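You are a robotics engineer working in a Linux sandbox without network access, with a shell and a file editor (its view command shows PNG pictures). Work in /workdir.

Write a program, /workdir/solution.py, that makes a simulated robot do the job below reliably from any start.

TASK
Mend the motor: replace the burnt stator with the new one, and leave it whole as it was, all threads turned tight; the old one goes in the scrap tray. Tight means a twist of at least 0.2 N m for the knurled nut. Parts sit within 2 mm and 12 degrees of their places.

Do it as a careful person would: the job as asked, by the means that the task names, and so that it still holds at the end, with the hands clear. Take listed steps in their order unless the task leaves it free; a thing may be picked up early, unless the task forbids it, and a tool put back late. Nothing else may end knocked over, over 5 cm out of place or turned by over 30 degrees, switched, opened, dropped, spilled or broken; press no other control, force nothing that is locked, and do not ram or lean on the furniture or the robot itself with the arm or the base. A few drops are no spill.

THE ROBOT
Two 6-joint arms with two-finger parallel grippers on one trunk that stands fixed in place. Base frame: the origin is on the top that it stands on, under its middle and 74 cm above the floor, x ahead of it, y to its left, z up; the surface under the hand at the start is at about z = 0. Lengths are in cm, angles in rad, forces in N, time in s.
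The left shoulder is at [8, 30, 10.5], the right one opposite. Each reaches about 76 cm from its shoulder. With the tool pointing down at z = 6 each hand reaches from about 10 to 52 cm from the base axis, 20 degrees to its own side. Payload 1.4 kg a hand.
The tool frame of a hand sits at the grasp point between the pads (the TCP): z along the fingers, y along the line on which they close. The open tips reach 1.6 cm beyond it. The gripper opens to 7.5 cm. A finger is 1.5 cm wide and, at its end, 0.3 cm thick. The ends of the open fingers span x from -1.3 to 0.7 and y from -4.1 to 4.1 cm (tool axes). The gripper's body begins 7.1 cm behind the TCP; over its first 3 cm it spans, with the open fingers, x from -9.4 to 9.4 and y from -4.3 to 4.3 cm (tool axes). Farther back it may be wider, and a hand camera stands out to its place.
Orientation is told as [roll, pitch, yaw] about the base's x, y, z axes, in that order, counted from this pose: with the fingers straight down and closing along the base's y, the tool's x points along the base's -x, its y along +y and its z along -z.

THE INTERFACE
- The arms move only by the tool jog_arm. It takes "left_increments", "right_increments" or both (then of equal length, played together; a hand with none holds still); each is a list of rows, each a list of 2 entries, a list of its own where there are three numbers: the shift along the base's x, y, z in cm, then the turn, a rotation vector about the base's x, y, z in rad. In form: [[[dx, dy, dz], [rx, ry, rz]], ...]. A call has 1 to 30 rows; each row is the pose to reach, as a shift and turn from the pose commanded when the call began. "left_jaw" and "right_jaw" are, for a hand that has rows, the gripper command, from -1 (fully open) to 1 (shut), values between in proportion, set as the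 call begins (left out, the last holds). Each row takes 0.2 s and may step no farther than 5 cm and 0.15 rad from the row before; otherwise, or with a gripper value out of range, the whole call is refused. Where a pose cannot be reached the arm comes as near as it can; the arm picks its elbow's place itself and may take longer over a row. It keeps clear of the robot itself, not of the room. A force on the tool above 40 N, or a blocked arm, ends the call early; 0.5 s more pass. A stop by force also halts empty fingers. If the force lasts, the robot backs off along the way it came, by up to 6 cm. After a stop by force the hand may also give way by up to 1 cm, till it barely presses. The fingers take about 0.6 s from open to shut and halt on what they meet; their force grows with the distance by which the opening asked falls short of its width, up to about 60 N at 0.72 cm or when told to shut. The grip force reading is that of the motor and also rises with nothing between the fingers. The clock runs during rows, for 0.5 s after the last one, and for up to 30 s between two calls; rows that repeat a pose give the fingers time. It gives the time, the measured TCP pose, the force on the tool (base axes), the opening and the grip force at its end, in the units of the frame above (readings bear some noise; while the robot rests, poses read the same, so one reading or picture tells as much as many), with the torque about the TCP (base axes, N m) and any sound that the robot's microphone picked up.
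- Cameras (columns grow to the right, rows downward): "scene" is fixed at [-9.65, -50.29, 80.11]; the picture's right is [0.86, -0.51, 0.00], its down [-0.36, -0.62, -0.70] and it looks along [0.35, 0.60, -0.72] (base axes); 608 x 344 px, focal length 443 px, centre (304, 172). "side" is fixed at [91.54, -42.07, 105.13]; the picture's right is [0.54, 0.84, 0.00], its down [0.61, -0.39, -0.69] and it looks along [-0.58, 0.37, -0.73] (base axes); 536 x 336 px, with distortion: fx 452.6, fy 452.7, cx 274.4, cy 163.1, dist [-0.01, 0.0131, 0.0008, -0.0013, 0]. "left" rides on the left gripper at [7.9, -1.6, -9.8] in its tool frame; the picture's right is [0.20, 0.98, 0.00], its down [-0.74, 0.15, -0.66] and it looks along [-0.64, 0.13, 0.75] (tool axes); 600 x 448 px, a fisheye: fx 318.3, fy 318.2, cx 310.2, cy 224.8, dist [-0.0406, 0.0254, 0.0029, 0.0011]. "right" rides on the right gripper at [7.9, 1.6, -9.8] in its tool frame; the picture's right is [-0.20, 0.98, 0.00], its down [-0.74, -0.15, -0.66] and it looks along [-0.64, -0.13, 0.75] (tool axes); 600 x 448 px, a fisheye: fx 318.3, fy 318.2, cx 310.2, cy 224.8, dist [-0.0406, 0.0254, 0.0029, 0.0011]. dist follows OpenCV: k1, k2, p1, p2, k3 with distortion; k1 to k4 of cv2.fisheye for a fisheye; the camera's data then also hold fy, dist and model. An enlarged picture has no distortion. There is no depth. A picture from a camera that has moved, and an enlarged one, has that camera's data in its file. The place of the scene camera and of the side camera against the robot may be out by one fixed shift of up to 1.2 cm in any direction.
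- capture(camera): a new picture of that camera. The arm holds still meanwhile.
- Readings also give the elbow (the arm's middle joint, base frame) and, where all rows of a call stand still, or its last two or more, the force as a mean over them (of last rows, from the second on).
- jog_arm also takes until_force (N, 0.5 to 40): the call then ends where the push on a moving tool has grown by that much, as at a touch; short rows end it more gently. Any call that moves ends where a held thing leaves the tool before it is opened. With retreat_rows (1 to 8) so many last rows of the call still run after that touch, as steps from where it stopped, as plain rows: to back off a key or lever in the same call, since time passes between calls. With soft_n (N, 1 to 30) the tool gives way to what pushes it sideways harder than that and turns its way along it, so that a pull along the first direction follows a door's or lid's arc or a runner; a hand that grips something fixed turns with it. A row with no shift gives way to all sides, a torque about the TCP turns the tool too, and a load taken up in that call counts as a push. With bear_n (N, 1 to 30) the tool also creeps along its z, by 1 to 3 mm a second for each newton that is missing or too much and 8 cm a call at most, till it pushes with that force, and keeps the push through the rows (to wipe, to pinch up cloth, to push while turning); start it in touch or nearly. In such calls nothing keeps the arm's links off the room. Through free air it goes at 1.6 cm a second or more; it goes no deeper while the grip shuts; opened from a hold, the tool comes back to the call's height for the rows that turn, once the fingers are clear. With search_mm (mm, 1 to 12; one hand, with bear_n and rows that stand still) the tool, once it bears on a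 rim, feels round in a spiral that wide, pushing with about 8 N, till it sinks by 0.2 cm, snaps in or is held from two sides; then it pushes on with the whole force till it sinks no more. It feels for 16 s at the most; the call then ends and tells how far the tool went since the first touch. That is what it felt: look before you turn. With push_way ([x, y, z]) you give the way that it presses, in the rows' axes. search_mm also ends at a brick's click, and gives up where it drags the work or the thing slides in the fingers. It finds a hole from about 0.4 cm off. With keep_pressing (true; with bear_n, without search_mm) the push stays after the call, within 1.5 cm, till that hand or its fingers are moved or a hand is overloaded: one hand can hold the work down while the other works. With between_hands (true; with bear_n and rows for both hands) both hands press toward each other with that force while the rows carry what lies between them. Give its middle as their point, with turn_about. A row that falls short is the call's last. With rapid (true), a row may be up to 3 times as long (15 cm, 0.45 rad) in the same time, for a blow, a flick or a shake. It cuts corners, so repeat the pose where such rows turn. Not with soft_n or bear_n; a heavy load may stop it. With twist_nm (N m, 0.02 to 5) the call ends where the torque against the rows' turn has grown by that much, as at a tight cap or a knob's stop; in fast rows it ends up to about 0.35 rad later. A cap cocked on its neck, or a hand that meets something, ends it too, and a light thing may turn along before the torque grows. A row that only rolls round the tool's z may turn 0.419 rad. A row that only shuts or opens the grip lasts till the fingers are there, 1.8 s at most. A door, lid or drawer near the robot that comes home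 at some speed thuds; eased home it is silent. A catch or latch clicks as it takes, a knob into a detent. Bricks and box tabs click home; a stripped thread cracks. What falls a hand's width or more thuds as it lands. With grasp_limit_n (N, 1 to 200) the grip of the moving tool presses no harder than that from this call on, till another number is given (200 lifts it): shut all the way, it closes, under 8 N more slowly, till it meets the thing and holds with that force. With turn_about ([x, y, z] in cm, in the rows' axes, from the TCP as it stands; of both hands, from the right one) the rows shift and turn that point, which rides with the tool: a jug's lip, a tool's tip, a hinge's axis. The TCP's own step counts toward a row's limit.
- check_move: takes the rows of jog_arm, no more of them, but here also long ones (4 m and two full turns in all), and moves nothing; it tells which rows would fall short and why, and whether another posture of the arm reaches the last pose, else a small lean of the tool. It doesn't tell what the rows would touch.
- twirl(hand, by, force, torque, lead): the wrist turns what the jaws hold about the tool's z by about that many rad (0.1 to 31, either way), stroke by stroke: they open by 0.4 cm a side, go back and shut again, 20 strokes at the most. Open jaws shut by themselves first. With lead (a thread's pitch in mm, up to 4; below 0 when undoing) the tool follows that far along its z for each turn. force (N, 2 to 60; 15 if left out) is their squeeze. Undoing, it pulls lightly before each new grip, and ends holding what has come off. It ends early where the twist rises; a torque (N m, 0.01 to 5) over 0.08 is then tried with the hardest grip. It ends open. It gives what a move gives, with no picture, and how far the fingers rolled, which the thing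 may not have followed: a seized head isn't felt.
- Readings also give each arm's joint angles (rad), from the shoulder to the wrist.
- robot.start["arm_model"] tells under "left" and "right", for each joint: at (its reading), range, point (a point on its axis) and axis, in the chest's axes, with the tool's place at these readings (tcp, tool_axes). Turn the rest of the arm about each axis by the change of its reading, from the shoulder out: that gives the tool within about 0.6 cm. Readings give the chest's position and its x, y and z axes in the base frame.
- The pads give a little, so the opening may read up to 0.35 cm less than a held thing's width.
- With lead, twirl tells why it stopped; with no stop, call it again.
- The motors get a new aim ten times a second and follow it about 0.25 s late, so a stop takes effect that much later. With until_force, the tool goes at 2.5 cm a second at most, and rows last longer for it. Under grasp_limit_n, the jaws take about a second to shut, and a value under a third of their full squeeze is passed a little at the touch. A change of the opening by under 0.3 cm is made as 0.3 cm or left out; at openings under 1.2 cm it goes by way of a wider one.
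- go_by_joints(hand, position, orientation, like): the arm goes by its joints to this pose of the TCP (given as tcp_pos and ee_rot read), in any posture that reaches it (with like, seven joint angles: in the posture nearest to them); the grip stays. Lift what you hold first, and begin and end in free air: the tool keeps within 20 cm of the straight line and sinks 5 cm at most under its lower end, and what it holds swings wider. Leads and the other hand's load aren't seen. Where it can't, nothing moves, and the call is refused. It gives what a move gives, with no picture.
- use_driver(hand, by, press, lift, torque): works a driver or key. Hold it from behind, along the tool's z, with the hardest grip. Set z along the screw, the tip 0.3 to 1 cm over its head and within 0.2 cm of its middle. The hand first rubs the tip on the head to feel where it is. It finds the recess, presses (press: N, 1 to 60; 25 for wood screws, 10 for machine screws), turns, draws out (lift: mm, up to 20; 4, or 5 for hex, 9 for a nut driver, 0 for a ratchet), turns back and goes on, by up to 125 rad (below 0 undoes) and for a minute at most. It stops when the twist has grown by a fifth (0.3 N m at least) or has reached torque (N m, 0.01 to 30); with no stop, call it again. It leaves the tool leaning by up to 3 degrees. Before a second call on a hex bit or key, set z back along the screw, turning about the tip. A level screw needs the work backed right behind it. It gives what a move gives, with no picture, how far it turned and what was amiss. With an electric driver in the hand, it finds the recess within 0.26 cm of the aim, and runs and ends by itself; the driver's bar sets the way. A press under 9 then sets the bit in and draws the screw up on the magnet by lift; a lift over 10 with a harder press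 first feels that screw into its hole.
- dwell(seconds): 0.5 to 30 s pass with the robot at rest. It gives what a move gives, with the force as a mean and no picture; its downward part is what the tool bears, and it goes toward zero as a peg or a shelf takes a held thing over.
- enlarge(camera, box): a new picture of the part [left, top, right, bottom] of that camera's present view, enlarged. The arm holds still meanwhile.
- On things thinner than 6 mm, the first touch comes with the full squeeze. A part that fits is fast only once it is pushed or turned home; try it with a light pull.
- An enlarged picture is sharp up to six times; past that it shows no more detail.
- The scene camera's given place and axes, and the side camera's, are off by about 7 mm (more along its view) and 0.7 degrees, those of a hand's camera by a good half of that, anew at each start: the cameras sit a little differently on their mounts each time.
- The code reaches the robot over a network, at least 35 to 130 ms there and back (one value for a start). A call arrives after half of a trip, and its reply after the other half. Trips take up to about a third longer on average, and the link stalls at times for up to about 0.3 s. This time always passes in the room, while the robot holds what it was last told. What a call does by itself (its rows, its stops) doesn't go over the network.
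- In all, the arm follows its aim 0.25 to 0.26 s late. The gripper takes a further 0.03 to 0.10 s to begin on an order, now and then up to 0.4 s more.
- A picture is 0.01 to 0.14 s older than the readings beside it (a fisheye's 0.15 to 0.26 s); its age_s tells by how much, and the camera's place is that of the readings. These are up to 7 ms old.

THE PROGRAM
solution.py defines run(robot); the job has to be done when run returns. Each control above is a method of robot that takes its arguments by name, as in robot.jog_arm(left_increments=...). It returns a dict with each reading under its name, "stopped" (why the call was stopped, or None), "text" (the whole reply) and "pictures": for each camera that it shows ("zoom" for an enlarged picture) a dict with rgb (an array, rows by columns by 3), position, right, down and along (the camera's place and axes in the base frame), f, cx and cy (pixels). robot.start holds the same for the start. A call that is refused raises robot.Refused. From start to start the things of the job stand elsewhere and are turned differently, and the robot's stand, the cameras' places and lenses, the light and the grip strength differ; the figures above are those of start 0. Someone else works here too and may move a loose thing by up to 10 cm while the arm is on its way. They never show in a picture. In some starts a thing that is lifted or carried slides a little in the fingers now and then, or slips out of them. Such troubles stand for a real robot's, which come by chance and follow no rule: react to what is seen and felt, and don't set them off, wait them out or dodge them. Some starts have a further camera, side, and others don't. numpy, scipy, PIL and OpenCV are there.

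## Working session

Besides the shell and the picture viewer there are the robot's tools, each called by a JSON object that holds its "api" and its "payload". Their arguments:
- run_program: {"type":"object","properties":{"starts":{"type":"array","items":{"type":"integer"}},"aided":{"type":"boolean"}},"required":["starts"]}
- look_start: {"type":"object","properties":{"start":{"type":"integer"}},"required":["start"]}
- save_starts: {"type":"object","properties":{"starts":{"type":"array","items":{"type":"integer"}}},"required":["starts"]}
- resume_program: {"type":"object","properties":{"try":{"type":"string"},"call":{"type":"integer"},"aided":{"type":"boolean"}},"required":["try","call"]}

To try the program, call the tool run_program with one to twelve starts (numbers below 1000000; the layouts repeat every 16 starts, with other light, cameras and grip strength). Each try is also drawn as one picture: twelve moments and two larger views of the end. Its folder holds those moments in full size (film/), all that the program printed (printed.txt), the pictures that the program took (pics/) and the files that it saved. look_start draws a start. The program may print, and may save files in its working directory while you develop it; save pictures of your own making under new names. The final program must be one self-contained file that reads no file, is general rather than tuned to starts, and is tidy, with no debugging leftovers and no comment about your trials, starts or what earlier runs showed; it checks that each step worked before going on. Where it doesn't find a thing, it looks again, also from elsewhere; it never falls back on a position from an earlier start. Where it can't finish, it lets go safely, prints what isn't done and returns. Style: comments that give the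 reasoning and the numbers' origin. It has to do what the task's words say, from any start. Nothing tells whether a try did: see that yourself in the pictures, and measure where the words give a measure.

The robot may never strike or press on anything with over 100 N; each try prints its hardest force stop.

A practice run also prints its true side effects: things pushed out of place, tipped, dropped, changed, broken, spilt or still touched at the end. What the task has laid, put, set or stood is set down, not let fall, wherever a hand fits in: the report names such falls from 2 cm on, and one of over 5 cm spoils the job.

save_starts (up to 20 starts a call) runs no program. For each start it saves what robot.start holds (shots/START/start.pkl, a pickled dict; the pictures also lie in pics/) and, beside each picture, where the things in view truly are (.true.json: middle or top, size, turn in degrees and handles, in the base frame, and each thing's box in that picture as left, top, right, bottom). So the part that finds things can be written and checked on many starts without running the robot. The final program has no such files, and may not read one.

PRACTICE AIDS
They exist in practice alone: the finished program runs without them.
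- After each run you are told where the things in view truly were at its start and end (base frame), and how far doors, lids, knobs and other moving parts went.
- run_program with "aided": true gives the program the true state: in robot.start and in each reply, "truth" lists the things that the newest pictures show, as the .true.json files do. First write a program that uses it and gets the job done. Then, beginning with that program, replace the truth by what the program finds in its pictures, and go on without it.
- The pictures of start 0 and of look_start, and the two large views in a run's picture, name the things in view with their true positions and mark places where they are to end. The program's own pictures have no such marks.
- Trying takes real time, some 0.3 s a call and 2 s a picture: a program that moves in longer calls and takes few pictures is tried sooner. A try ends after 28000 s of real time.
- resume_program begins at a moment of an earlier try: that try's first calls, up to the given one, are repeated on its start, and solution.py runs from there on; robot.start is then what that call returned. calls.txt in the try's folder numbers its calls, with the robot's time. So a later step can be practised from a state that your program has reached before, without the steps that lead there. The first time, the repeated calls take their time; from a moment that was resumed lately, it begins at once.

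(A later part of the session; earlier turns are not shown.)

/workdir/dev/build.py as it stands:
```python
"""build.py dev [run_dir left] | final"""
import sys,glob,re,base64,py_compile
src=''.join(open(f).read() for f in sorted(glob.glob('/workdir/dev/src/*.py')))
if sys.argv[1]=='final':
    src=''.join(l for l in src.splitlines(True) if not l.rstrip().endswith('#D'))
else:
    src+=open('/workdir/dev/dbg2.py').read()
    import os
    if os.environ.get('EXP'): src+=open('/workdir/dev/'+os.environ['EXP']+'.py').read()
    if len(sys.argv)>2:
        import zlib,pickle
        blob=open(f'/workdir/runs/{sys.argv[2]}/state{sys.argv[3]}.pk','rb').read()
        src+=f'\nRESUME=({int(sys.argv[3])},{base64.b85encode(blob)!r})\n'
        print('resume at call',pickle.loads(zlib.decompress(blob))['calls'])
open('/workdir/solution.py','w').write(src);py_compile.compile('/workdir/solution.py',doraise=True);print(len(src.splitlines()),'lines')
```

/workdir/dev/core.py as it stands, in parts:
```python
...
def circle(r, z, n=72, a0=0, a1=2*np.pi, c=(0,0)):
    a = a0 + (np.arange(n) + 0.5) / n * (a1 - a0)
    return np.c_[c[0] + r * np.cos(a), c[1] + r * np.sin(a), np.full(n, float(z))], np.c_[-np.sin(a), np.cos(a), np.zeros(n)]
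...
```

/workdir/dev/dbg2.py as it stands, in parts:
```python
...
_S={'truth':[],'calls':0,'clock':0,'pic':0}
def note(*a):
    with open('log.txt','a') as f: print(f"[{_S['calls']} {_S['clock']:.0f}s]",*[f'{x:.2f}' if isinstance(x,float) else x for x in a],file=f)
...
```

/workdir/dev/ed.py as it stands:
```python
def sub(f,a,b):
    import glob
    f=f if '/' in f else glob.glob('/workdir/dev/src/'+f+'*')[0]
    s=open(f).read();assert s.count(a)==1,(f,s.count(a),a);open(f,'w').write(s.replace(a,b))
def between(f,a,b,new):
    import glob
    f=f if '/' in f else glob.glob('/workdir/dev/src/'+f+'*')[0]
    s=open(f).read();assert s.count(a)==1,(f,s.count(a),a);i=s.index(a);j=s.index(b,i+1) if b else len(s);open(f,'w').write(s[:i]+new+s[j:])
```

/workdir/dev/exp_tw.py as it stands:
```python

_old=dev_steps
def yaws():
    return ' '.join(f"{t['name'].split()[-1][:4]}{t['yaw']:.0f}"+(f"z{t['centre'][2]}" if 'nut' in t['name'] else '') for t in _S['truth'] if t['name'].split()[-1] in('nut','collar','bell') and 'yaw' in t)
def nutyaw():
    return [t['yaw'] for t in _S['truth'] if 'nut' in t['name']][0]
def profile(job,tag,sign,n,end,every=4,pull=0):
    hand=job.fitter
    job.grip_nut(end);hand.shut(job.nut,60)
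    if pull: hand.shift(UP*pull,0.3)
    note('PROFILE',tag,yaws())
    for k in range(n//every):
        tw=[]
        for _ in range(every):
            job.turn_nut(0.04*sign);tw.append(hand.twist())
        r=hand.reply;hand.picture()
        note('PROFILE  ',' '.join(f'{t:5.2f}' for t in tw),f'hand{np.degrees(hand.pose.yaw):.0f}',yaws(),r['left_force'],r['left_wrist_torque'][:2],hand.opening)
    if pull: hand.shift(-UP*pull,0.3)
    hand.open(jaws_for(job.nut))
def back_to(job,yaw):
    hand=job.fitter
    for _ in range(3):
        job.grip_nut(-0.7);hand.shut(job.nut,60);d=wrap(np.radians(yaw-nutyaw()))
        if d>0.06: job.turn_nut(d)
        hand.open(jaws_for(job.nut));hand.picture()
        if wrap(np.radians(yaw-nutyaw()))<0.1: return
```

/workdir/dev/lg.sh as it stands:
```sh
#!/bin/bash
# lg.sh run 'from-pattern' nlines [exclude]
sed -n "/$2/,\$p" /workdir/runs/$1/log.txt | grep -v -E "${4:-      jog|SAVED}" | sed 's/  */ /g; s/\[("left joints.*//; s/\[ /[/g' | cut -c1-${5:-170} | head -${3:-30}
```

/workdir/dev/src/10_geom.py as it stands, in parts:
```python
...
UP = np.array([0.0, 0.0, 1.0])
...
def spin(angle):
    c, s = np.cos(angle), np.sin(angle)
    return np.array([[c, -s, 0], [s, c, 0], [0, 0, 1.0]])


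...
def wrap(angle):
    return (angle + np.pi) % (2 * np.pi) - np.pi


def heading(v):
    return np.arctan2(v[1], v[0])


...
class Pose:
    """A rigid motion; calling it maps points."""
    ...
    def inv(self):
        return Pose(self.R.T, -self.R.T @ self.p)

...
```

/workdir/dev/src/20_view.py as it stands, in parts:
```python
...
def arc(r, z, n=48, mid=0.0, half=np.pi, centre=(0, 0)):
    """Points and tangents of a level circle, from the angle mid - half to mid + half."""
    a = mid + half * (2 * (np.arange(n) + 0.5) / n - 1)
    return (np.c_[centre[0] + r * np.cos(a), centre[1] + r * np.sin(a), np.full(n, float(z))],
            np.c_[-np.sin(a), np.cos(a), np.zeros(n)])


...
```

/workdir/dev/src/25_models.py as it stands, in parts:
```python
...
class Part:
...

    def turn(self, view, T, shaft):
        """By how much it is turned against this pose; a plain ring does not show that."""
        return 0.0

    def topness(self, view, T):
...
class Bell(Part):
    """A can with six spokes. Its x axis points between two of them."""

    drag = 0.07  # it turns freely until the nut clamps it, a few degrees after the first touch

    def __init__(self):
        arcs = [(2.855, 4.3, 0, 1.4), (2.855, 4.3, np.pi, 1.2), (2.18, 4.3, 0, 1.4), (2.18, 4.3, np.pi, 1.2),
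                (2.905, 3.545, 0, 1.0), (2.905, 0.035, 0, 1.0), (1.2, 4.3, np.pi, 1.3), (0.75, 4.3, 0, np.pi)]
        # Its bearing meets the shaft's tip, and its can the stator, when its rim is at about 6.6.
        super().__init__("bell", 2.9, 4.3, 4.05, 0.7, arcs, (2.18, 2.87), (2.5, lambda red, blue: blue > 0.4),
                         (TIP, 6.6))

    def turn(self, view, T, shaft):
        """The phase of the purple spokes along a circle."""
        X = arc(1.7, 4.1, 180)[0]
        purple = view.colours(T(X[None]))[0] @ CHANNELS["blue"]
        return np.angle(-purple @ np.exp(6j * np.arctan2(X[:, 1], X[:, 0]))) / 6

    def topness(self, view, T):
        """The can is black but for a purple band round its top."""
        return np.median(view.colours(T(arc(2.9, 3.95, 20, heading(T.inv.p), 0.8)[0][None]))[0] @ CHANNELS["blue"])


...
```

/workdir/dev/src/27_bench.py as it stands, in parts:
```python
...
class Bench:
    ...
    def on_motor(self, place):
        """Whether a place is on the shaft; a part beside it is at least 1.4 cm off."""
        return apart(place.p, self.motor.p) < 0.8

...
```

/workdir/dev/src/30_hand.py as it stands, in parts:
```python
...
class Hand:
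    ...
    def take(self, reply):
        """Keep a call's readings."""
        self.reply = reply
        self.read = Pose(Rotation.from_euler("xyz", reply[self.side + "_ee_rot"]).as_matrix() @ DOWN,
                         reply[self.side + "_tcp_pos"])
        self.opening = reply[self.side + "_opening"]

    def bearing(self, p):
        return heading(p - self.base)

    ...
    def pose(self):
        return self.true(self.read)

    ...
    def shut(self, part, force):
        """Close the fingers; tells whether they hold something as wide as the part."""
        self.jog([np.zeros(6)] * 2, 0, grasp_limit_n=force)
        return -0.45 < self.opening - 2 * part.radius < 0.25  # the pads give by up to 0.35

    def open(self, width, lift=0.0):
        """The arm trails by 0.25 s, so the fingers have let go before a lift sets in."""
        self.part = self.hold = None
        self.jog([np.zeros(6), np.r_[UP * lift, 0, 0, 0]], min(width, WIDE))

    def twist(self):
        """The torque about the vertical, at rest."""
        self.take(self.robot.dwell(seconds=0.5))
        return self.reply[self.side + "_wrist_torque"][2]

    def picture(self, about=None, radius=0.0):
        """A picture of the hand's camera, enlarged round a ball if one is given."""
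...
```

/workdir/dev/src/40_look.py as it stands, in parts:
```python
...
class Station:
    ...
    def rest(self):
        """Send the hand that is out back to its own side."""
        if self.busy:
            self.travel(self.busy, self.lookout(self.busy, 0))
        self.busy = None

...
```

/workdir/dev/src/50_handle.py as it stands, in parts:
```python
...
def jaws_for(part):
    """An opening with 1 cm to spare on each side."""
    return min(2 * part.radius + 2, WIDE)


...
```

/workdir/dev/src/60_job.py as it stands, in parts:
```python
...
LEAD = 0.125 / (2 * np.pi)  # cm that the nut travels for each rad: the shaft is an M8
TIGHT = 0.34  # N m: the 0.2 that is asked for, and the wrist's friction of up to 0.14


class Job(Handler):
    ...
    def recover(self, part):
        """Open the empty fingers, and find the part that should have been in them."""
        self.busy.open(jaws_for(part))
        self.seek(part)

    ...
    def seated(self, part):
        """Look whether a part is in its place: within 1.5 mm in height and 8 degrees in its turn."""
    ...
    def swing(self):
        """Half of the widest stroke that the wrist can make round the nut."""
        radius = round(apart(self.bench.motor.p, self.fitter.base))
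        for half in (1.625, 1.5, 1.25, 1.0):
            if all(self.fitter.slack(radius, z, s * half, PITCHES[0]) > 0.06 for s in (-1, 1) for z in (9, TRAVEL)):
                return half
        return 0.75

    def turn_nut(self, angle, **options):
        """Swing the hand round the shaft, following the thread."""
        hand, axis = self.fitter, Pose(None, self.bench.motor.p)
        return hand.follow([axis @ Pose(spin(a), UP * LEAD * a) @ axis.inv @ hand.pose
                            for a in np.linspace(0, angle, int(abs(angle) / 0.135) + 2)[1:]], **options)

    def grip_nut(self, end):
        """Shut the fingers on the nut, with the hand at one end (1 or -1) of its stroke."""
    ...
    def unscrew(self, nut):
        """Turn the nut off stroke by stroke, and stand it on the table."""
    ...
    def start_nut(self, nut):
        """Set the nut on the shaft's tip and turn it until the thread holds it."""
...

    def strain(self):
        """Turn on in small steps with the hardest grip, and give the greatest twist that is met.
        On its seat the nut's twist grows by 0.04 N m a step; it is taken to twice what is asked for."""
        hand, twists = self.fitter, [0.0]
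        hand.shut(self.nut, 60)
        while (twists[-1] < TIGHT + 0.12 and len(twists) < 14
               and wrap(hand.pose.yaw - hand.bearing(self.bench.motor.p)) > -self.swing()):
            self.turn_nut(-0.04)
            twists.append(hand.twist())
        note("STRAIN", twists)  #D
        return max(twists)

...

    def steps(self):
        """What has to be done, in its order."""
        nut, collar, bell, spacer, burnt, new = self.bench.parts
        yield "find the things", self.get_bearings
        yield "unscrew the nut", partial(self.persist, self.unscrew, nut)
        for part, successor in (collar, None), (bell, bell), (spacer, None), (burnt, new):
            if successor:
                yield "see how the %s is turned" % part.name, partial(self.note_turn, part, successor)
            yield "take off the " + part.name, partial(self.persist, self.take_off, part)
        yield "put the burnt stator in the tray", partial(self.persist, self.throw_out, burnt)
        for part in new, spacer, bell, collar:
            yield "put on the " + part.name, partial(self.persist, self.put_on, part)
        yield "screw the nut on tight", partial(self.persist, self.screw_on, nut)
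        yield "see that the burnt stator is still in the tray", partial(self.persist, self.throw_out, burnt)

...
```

```bash
cd /workdir/dev; cp -r src src_026; python3 - <<'E'
from ed import *
sub('25','''    drag = 0.07  # it turns freely until the nut clamps it, a few degrees after the first touch
''','''    drag = 0.35
''')
sub('25','''    def turn(self, view, T, shaft):
        """The phase of the purple spokes along a circle."""
        X = arc(1.7, 4.1, 180)[0]
''','''    def turn(self, view, T, shaft, half=np.pi):
        """The phase of the purple spokes along a circle, or along the part of it that faces the eye."""
        X = arc(1.7, 4.1, 180, heading(T.inv.p), half)[0]
''')
sub('30','''    def twist(self):
        """The torque about the vertical, at rest."""
        self.take(self.robot.dwell(seconds=0.5))
''','''    def twist(self, seconds=0.5):
        """The torque about the vertical, after resting for so long."""
        self.take(self.robot.dwell(seconds=seconds))
''')
sub('60','''TIGHT = 0.34  # N m: the 0.2 that is asked for, and the wrist's friction of up to 0.14
''','''TIGHT = 0.34  # N m: the 0.2 that is asked for, and the wrist's friction of up to 0.14
FIRM = 0.55  # N m: about as much as the hardest grip passes on before the fingers slide
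''')
between('60','''    def strain(self):''','''    def steps(self):''','''    def strain(self, most, steps):
        """Turn on with the hardest grip in steps that add up to 0.14 N m each, and wait instead
        while the twist is over the most. Gives the greatest twist that is met."""
        hand, twists = self.fitter, [0.0]
        hand.shut(self.nut, 60)
        while len(twists) <= steps and wrap(hand.pose.yaw - hand.bearing(self.bench.motor.p)) > -self.swing():
            if twists[-1] < most:
                self.turn_nut(-0.04)
            twists.append(hand.twist(0.5 if twists[-1] < most else 1.5))
        note("STRAIN", *twists)  #D
        return max(twists)

    def bell_ahead(self):
        """How far the bell still is from being turned as it was found. The nut hides its far half."""
        found = self.bell.home @ Pose(spin(-self.bell.drag))
        view = self.fitter.picture(found(UP * self.bell.height), 3.5)
        return self.bell.turn(view, view.pose.inv @ found, 0, np.pi / 2)

    def tighten(self, nut):
        """Bring the nut from its first firm touch to its stop; tells whether it is tight there.

        At first most of the twist is only friction on the clamped parts, which creep round under
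        it, so that the twist does not last. It is therefore held, grip after grip, until the bell
        has been dragged as far as the nut's last 40 degrees take it, or does not follow any more."""
        aheads, twists = [], []
        while len(twists) < 8 and self.grip_nut(1):
            aheads.append(self.bell_ahead())
            note("AHEAD", np.degrees(aheads[-1]), dev_yaws())  #D
            if len(twists) > 1 and (aheads[-1] < 0.05 or aheads[-3] - aheads[-1] < 0.035):
                break
            twists.append(self.strain(FIRM, 20))
            self.fitter.open(jaws_for(nut))
        self.fitter.open(jaws_for(nut))
        return len(twists) > 1 and max(twists[-2:]) > TIGHT and self.seated(nut)

    def screw_on(self, nut):
        """Run the nut down stroke by stroke until it meets the collar, and tighten it."""
        if not self.bench.on_motor(nut.place) and not self.start_nut(nut):
            return False
        for stroke in range(int(45 / self.swing())):
            if not self.grip_nut(1):
                self.recover(nut)
                return False
            over = nut.place.p[2] - nut.seat
            note("AHEAD", np.degrees(self.bell_ahead()), dev_yaws())  #D
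            # When it looks seated, half of the wrist's range is kept for feeling whether it is.
            last = over < 0.03
            stopped = self.turn_nut(-self.swing() * (1 if last else 2), twist_nm=0.25)
            twist = self.strain(TIGHT, 10) if stopped or last else 0
            note("TWIST", bool(stopped), twist, over)  #D
            self.fitter.open(jaws_for(nut))
            if twist > TIGHT and over < 0.2:
                return self.tighten(nut)
            # Stiff far above its seat, or not sinking: it sits askew and has to come off again.
            if twist > TIGHT or over > 0.6 and stroke * self.swing() > 9:
                self.unscrew(nut)
                return False
        return False

''')
E
cat >> dbg2.py <<'E'
def dev_yaws():
    return ' '.join(f"{t['name'].split()[-1][:4]}{t['yaw']:.0f}"+(f"z{t['centre'][2]}" if 'nut' in t['name'] else '') for t in _S['truth'] if t['name'].split()[-1] in('nut','collar','bell','spacer') and 'yaw' in t)
E
cat exp_tw.py > exp_audit.py; cat >> exp_audit.py <<'E'
def dev_steps(job,steps):
    steps=_old(job,steps)
    def nutz(): return [t['centre'][2] for t in _S['truth'] if 'nut' in t['name']][0]
    def go():
        hand=job.fitter;job.grip_nut(-0.8);y0=nutyaw();y=yaws();hand.shut(job.nut,60);tw=[]
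        for rnd in range(8):
            for k in range(12):
                job.turn_nut(0.08);tw.append(hand.twist());hand.picture()
                if nutz()>9.85: note('AUDIT past contact',(nutyaw()-y0)%360,y,' '.join(f'{-t:.2f}'[1:] for t in tw[:8]));hand.open(5);return
            hand.open(jaws_for(job.nut));job.grip_nut(-0.8);hand.shut(job.nut,60)
    return steps[:-1]+[('audit',go)]
E
EXP=exp_audit python3 build.py dev
```

```text
2009 lines
```

{"api": "run_program", "payload": {"starts": [248,250,244,259,260,261], "aided": true}}

```text
start 248: the program ran to its end; ended at 1170 s after 1054 calls; force stops 0; side effects: none; picture: runs/034_start248/film.png
truly, at the start (base frame, cm): new stator middle [21.4, -9.5, 1.1], turned 140.0 degrees; purple rotor bell middle [26.0, 8.0, 6.1], turned -90.0 degrees; red collar middle [26.0, 8.0, 8.7], turned -90.0 degrees; knurled nut middle [26.0, 8.0, 9.8], turned -90.0 degrees; mend scrap top [37.5, -23.7, 0.4], turned -110.0 degrees; scrap tray middle [37.5, -23.7, 1.1], turned -110.0 degrees; leaflet middle [49.3, 13.6, 13.3], turned -97.0 degrees
truly, at the end (base frame, cm): new stator middle [26.0, 8.0, 5.4], turned -91.0 degrees; brass spacer middle [26.0, 8.0, 7.0], turned -93.0 degrees; purple rotor bell middle [26.0, 8.0, 6.2], turned -76.0 degrees; red collar middle [26.0, 8.0, 8.8], turned -100.0 degrees; knurled nut middle [26.0, 8.0, 9.9], turned 96.0 degrees; burnt stator middle [37.3, -23.7, 1.5], turned 121.0 degrees; mend scrap top [37.5, -23.7, 0.4], turned -110.0 degrees; scrap tray middle [37.5, -23.7, 1.1], turned -110.0 degrees; leaflet middle [49.3, 13.6, 13.3], turned -97.0 degrees

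start 250: the program ran to its end; ended at 1240 s after 1161 calls; force stops 0; side effects: none; picture: runs/034_start250/film.png
truly, at the start (base frame, cm): new stator middle [23.1, -1.2, 1.1], turned -91.0 degrees; brass spacer middle [26.0, 13.0, 7.0], turned -90.0 degrees; purple rotor bell middle [26.0, 13.0, 6.1], turned -90.0 degrees; red collar middle [26.0, 13.0, 8.7], turned -90.0 degrees; knurled nut middle [26.0, 13.0, 9.8], turned -90.0 degrees; burnt stator middle [26.0, 13.0, 5.4], turned -90.0 degrees; mend scrap top [31.6, -22.5, 0.4], turned -98.0 degrees; scrap tray middle [31.6, -22.5, 1.1], turned -98.0 degrees; leaflet middle [46.6, 26.0, 13.3], turned -85.0 degrees
truly, at the end (base frame, cm): new stator middle [26.0, 13.0, 5.4], turned -90.0 degrees; brass spacer middle [26.0, 13.0, 7.0], turned -91.0 degrees; purple rotor bell middle [26.0, 13.0, 6.2], turned -72.0 degrees; red collar middle [26.0, 13.0, 8.8], turned -95.0 degrees; knurled nut middle [26.0, 13.0, 9.9], turned 63.0 degrees; burnt stator middle [31.7, -22.7, 1.5], turned 150.0 degrees; mend scrap top [31.6, -22.5, 0.4], turned -98.0 degrees; scrap tray middle [31.6, -22.5, 1.1], turned -98.0 degrees; leaflet middle [46.6, 26.0, 13.3], turned -85.0 degrees

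start 244: the program ran to its end; ended at 1166 s after 1102 calls; force stops 0; side effects: none; picture: runs/034_start244/film.png
truly, at the start (base frame, cm): new stator middle [38.2, -4.9, 1.1], turned 112.0 degrees; brass spacer middle [31.0, 13.0, 7.0], turned -90.0 degrees; purple rotor bell middle [31.0, 13.0, 6.1], turned -90.0 degrees; red collar middle [31.0, 13.0, 8.7], turned -90.0 degrees; knurled nut middle [31.0, 13.0, 9.8], turned -90.0 degrees; burnt stator middle [31.0, 13.0, 5.4], turned -90.0 degrees; mend scrap top [21.8, -10.7, 0.4], turned -73.0 degrees; leaflet middle [54.8, 9.5, 13.3], turned -85.0 degrees; scrap tray middle [21.8, -10.7, 1.1], turned -73.0 degrees
truly, at the end (base frame, cm): new stator middle [31.0, 13.0, 5.4], turned -91.0 degrees; brass spacer middle [31.0, 13.0, 7.0], turned -93.0 degrees; purple rotor bell middle [31.0, 13.0, 6.2], turned -78.0 degrees; red collar middle [31.0, 12.9, 8.8], turned -99.0 degrees; knurled nut middle [31.0, 13.0, 9.9], turned 94.0 degrees; burnt stator middle [22.1, -10.8, 1.5], turned 151.0 degrees; mend scrap top [21.8, -10.7, 0.4], turned -73.0 degrees; scrap tray middle [21.8, -10.7, 1.1], turned -73.0 degrees

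start 259: the program ran to its end; ended at 1096 s after 961 calls; force stops 0; side effects: none; picture: runs/034_start259/film.png
truly, at the start (base frame, cm): new stator middle [44.8, 28.4, 1.1], turned -99.0 degrees; brass spacer middle [36.0, 18.0, 7.0], turned -90.0 degrees; purple rotor bell middle [36.0, 18.0, 6.1], turned -90.0 degrees; red collar middle [36.0, 18.0, 8.7], turned -90.0 degrees; knurled nut middle [36.0, 18.0, 9.8], turned -90.0 degrees; burnt stator middle [36.0, 18.0, 5.4], turned -90.0 degrees; mend scrap top [28.9, -17.6, 0.4], turned -77.0 degrees; scrap tray middle [28.9, -17.6, 1.1], turned -77.0 degrees; leaflet middle [61.2, 24.4, 13.3], turned -90.0 degrees
truly, at the end (base frame, cm): new stator middle [36.0, 18.0, 5.4], turned -92.0 degrees; brass spacer middle [36.0, 18.0, 7.0], turned -93.0 degrees; purple rotor bell middle [36.0, 18.0, 6.2], turned -76.0 degrees; red collar middle [36.0, 18.0, 8.8], turned -98.0 degrees; knurled nut middle [36.0, 18.0, 9.9], turned 104.0 degrees; burnt stator middle [29.0, -17.8, 1.5], turned -149.0 degrees; mend scrap top [28.9, -17.6, 0.4], turned -77.0 degrees; scrap tray middle [28.9, -17.6, 1.1], turned -77.0 degrees; leaflet middle [61.2, 24.4, 13.3], turned -90.0 degrees

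start 260: the program ran to its end; ended at 1225 s after 1134 calls; force stops 0; side effects: none; picture: runs/034_start260/film.png
truly, at the start (base frame, cm): new stator middle [38.2, -4.9, 1.1], turned 112.0 degrees; brass spacer middle [31.0, 13.0, 7.0], turned -90.0 degrees; purple rotor bell middle [31.0, 13.0, 6.1], turned -90.0 degrees; red collar middle [31.0, 13.0, 8.7], turned -90.0 degrees; knurled nut middle [31.0, 13.0, 9.8], turned -90.0 degrees; burnt stator middle [31.0, 13.0, 5.4], turned -90.0 degrees; mend scrap top [21.8, -10.7, 0.4], turned -73.0 degrees; leaflet middle [54.8, 9.5, 13.3], turned -85.0 degrees; scrap tray middle [21.8, -10.7, 1.1], turned -73.0 degrees
truly, at the end (base frame, cm): new stator middle [31.0, 13.0, 5.4], turned -91.0 degrees; brass spacer middle [31.0, 13.0, 7.0], turned -93.0 degrees; purple rotor bell middle [31.0, 12.9, 6.2], turned -76.0 degrees; red collar middle [31.0, 13.0, 8.8], turned -98.0 degrees; knurled nut middle [31.0, 13.0, 9.9], turned 53.0 degrees; burnt stator middle [21.9, -10.8, 1.5], turned 151.0 degrees; mend scrap top [21.8, -10.7, 0.4], turned -73.0 degrees; scrap tray middle [21.8, -10.7, 1.1], turned -73.0 degrees

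start 261: the program ran to its end; ended at 1209 s after 1001 calls; force stops 0; side effects: none; picture: runs/034_start261/film.png
truly, at the start (base frame, cm): new stator middle [37.3, 4.8, 1.1], turned 90.0 degrees; brass spacer middle [36.0, 18.0, 7.0], turned -90.0 degrees; purple rotor bell middle [36.0, 18.0, 6.1], turned -90.0 degrees; red collar middle [36.0, 18.0, 8.7], turned -90.0 degrees; knurled nut middle [36.0, 18.0, 9.8], turned -90.0 degrees; burnt stator middle [36.0, 18.0, 5.4], turned -90.0 degrees; mend scrap top [37.9, -10.3, 0.4], turned -8.0 degrees; leaflet middle [56.2, 24.2, 13.3], turned -91.0 degrees; scrap tray middle [37.9, -10.3, 1.1], turned -8.0 degrees
truly, at the end (base frame, cm): new stator middle [36.0, 18.0, 5.4], turned -90.0 degrees; brass spacer middle [36.0, 18.0, 7.0], turned -93.0 degrees; purple rotor bell middle [36.0, 18.0, 6.2], turned -75.0 degrees; red collar middle [36.0, 18.0, 8.8], turned -98.0 degrees; knurled nut middle [36.0, 18.0, 9.9], turned 106.0 degrees; burnt stator middle [37.7, -10.5, 1.5], turned -120.0 degrees; mend scrap top [37.9, -10.3, 0.4], turned -8.0 degrees; leaflet middle [56.2, 24.2, 13.3], turned -91.0 degrees; scrap tray middle [37.9, -10.3, 1.1], turned -8.0 degrees
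```

```bash
cd /workdir/runs; for d in 034*; do echo $d; cat $d/printed.txt; grep -h AHEAD $d/log.txt | head -9 | awk '{printf "%.0f ",$4}'; echo; grep -h -E "AHEAD|AUDIT|STRAIN|heard|Error" $d/log.txt | tail -n +11 | sed 's/^\[[^]]*\] //; s/ 0\./ /g; s/z9.8//' | cut -c1-120; done
```

```text
034_start244
19 19 18 19 19 19 19 19 18 
AHEAD 17.66 spac-87 bell-71 coll-91 nut91
STRAIN 00 16 27 27 41 21 33 28 34 23 32
AHEAD 10.67 spac-94 bell-79 coll-101 nut33
STRAIN 00 24 28 34 38 38 39 42 44 45 44 41 41 41 38 34 42 37 33 30 29
AHEAD -5.01 spac-109 bell-97 coll-122 nut8
STRAIN 00 25 39 42 44 38 41 35 34 30 23 19 21 29 35 40 53 55 38 48 53
AHEAD -14.90 spac-117 bell-108 coll-134 nut-5
AUDIT past contact 99.00 bell-108 coll-134 nut-5 .24 .25 .22 .29 .35 .46 .47 .41
034_start248
19 18 19 23 20 22 19 18 18 
AHEAD 19.49 spac-90 bell-69 coll-90 nut96z9.9
STRAIN 00 17 24 33 34 27 38 30 47 34 27
AHEAD 14.69 spac-91 bell-72 coll-95 nut70
STRAIN 00 19 24 23 29 38 46 54 55 43 56 43 61 47 64 53 62 48 65 50 58
AHEAD 7.72 spac-96 bell-81 coll-107 nut56
STRAIN 00 27 47 51 44 41 41 38 33 23 26 33 40 49 57 48 63 53 63 53 65
AHEAD 3.57 spac-99 bell-86 coll-114 nut49
STRAIN 00 30 53 58 50 63 52 64 51 64 55 47 63 53 56 52 55 51 55 47 57
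AHEAD -2.05 spac-103 bell-92 coll-121 nut40
AUDIT past contact 56.00 bell-92 coll-121 nut40 .29 .20 .32 .49 .62 .61 .53 .39
034_start250
21 21 21 21 23 22 23 22 22 
AHEAD 22.12 spac-89 bell-69 coll-90 nut115z9.9
STRAIN 00 15 29 36 27 39 30 44 31 47 37
AHEAD 18.08 spac-91 bell-72 coll-95 nut36
STRAIN 00 24 30 32 26 25 18 20 25 33 39 48 50 51 47 48 44 43 40 38 33
AHEAD 13.25 spac-93 bell-77 coll-102 nut28
STRAIN 00 25 45 46 39 40 37 30 26 24 20 18 26 30 47 47 52 52 51 46 45
AHEAD 8.12 spac-96 bell-82 coll-108 nut22
STRAIN 00 24 39 47 60 47 51 49 48 45 41 35 32 26 17 17 26 33 42 40 55
AHEAD 4.35 spac-98 bell-86 coll-113 nut17
STRAIN 00 12 19 30 40 49 52 49 49 48 45 44 40 33 25 23 16 24 36 44 49
AHEAD 1.24 spac-100 bell-88 coll-117 nut13
AUDIT past contact 50.00 bell-88 coll-117 nut13 .19 .19 .36 .46 .50 .45 .37 .27
034_start259
19 19 18 18 18 19 18 19 18 
AHEAD 19.08 spac-89 bell-70 coll-90 nut100
STRAIN 00 18 23 25 34 25 32 33 41 30 38
AHEAD 13.12 spac-93 bell-76 coll-98 nut61
STRAIN 00 19 19 21 18 25 31 37 42 49 50 57 44 54 51 47 50 45 44 39 35
AHEAD 7.24 spac-98 bell-84 coll-109 nut49
STRAIN 00 29 49 44 47 47 44 36 32 26 21 28 28 38 49 61 45 58 45 60 51
AHEAD 1.78 spac-102 bell-89 coll-116 nut41
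AUDIT past contact 63.00 bell-89 coll-116 nut41 .35 .38 .26 .16 .31 .47 .62 .52
034_start260
20 20 20 20 20 20 19 19 20 
AHEAD 19.72 spac-90 bell-70 coll-90 nut89z9.9
STRAIN 00 23 32 34 29 39 29 38 36 26 48
AHEAD 16.05 spac-91 bell-73 coll-95 nut27
STRAIN 00 21 28 40 46 48 51 55 42 50 50 51 42 40 37 36 31 24 17 18 30
AHEAD 11.52 spac-94 bell-79 coll-104 nut18
STRAIN 00 23 24 25 16 31 38 41 47 51 56 53 57 46 52 59 40 48 50 45 37
AHEAD 5.71 spac-98 bell-84 coll-111 nut10
STRAIN 00 30 42 40 43 34 27 22 21 24 39 46 51 58 50 61 48 54 51 50 47
AHEAD 3.35 spac-100 bell-89 coll-116 nut5
STRAIN 00 27 52 50 45 44 45 38 34 28 25 18 29 35 49 59 50 63 54 65 54
AHEAD -1.50 spac-103 bell-93 coll-122 nut-1
AUDIT past contact 54.00 bell-93 coll-122 nut-1 .34 .39 .30 .21 .27 .49 .61 .56
034_start261
18 19 19 19 18 20 19 18 20 
AHEAD 18.36 spac-90 bell-70 coll-90 nut104z9.9
STRAIN 00 23 32 37 27 38 30 42 35 29 45
AHEAD 15.00 spac-91 bell-73 coll-95 nut77
STRAIN 00 31 46 57 41 55 42 57 47 54 57 43 46 48 47 33 40 28 25 21 29
AHEAD 9.91 spac-95 bell-80 coll-105 nut66
STRAIN 00 17 22 31 45 54 61 46 61 49 59 47 62 54 55 54 60 50 59 51 58
AHEAD -0.65 spac-100 bell-87 coll-114 nut56
AUDIT past contact 50.00 bell-87 coll-114 nut56 .29 .50 .60 .60 .53 .45 .37 .24
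```

```bash
cd /workdir/dev; python3 - <<'E'
import re,glob,numpy as np
for d in sorted(glob.glob('/workdir/runs/034*')):
    L=open(d+'/log.txt').read();t=L[L.rindex('START NUT'):L.index('STEP audit')]
    ins=re.findall(r'inspect nut.*\| true \[[^]]*\] z(\S+) y(\S+) t(\S+)',t)[-1]
    r=np.array([(float(m[1])+0.65,float(m[2]),float(m[3])) for m in re.findall(r'look nut \S+ \[([^]]*)\].*z(\S+) y(\S+) t(\S+)',t)])
    a=np.r_[float(ins[1]),r[:,1]];a=np.cumsum((a[:-1]-a[1:]+20)%360-20)
    free=r[:,0]>9.86;z0=r[free,0]+a[free]*0.125/360
    past=float(re.search(r'past contact (\S+)',L)[1])
    print(d[-3:],'rests',ins,re.findall(r'rests (.*)',t),re.findall(r'pull (\S+)',t),f'z at first turn {z0.max()-0.05:.3f}..{z0.min()+0.05:.3f}','contact at',a[-1]-past,'first firm',a[~free][:2],'tilt',r[:,2].max())
E
./lg.sh 034_start244 '  rests' 12 "SAVED|sight" 200 | sed 's/lag \[[^]]*\]//';  ./lg.sh 034_start259 '  rests' 9 "SAVED|sight" 200 | sed 's/lag \[[^]]*\]//'
```

```text
244 rests ('9.95', '-29.0', '0') ['[31.13 12.82  9.97] 0.63', '[31.17 12.89  9.85] 0.46'] ['0.84', '0.06'] z at first turn 10.543..10.565 contact at 2037.0 first firm [2040. 2098.] tilt 0.0
248 rests ('9.95', '-28.0', '0') ['[26.63  8.66  9.92] 0.54'] ['0.04'] z at first turn 10.557..10.565 contact at 2036.0 first firm [2062. 2076.] tilt 0.0
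250 rests ('10.05', '-5.0', '6') ['[26.04 12.4   9.83] 0.50'] ['0.03'] z at first turn 10.572..10.579 contact at 2092.0 first firm [2119. 2127.] tilt 0.0
259 rests ('9.95', '-19.0', '0') ['[36.23 18.09  9.84] 0.57'] ['0.06'] z at first turn 10.542..10.565 contact at 2037.0 first firm [2041. 2080.] tilt 0.0
260 rests ('9.95', '-33.0', '6') ['[31.11 12.91  9.84] 0.43'] ['0.05'] z at first turn 10.564..10.572 contact at 2074.0 first firm [2100. 2109.] tilt 0.0
261 rests ('9.95', '-19.0', '0') ['[36.05 17.86  9.86] 0.59'] ['0.06'] z at first turn 10.557..10.564 contact at 2035.0 first firm [2064. 2075.] tilt 0.0
[689 732s] rests [31.13 12.82 9.97] 0.63
[690 738s] jog l 25 [-0.07 0.02 -0.06] tips [30.94 12.55 10.18] yaw -127  F [0.4, 2.0, 1.8] T [-0.17, 0.0, 0.03] o 2.62 
[691 739s] jog l 2 [0. 0. 0.63] tips [30.88 12.61 10.21] yaw -127  F [-1.9, 3.2, -3.5] T [-0.16, 0.02, 0.01] o 2.62 
[692 740s] jog l 3 [0. 0. 0.8] tips [30.6 12.6 11.05] yaw -127  F [-3.2, 3.2, -2.8] T [0.05, -0.09, 0.05] o 2.62 
[692 740s] pull 0.84
[693 742s] jog l 3 [0. -0. 1.35] tips [30.66 12.58 12.47] yaw -127  F [-4.0, 2.6, -3.3] T [0.01, -0.04, 0.05] o 2.62 
[694 748s] jog l 30 [0.02 -0.32 -0.13] tips [30.99 12.71 12.39] yaw 58  F [-2.0, 2.5, -0.9] T [-0.04, -0.04, -0.01] o 2.62 
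[696 748s] inspect nut 0.84 [-0.02 0.01 0.01] [-0.21 -1.09 0.04] [31.04 12.59 12.18] | true [30.9, 12.7] z12.15 y-30.0 t2
[696 748s] aim 10.30 [0.03 -0.15 12.18] [-1.45 0.64 0.77]
[697 749s] jog l 2 [-0. 0.19 -1.07] tips [30.97 12.61 11.31] yaw 59  F [2.6, -1.3, 3.0] T [0.07, 0.06, -0.02] o 2.62 
[699 749s] inspect nut 0.85 [-0.01 0. 0.01] [0.01 -0.01 -0. ] [30.91 12.55 11.11] | true [30.7, 12.6] z11.15 y-30.0 t1
[699 749s] aim 10.30 [-0.1 -0.18 11.11] [-0.88 -0.21 0.26]
[609 687s] rests [36.23 18.09 9.84] 0.57
[610 693s] jog l 25 [0.11 0.51 -0.06] tips [35.9 17.93 10.04] yaw -114  F [-0.1, 1.6, 0.8] T [-0.12, 0.27, 0.09] o 2.61 
[611 694s] jog l 2 [0. 0. 0.57] tips [35.86 17.96 10.06] yaw -115  F [-3.7, 1.6, -4.5] T [-0.17, -0.27, 0.05] o 2.61 
[612 695s] jog l 3 [0. 0. 0.8] tips [35.8 18. 10.12] yaw -115  F [-6.4, 4.0, -11.7] T [-0.21, -0.35, 0.11] o 2.61 
[612 695s] pull 0.06
[613 696s] jog l 3 [-0. -0. -0.8] tips [35.9 17.97 10.07] yaw -115  F [2.0, 0.3, -0.3] T [-0.22, -0.26, -0.01] o 2.61 
[614 698s] jog l 2 [0. 0. 0.] tips [35.89 17.96 10.06] yaw -115  F [1.8, -0.5, -0.4] T [-0.09, 0.01, 0.03] o 4.82 
[615 703s] jog l 25 [0.02 -0.48 0. ] tips [36.11 17.8 10.15] yaw 70  F [0.7, -0.3, -0.3] T [-0.03, -0.02, -0.07] o 4.82 
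[617 703s] look nut 0.95 [36.21 17.99 9.86] [0. 0.47] | true [36.0, 18.0] z9.85 y156.0 t0
```

```bash
cd /workdir; ls; ls dev
```

```text
__pycache__
base0.py
dev
kin.py
mont.py
pics
runs
shots
solution.py
start0
t1.py
vw.py
an1.py
an2.py
an3.py
an4.py
an5.py
an6.py
an7.py
an8.py
b0.sh
ba1.py
ba2.py
ba3.py
ba4.py
ba5.py
ba6.py
build.py
c.py
core.py
dbg.py
dbg2.py
e1.py
e2.py
e3.py
e4.py
e5.py
ed.py
err.pkl
ev.py
ev2.py
exp.py
exp0.py
exp_audit.py
exp_disassembly.py
exp_lay.py
exp_tw.py
exp_twist.py
exp_twist2.py
exp_twist3.py
exp_twist4.py
exp_twist5.py
exp_twist6.py
exp_twist7.py
exp_upset.py
f1.py
f2.py
k2.py
lg.sh
lib.py
lint.py
nutz.py
ov.py
plate0.py
pv.py
sh.py
sm.sh
src
src_025
src_026
t.py
t2.py
vw.py
```

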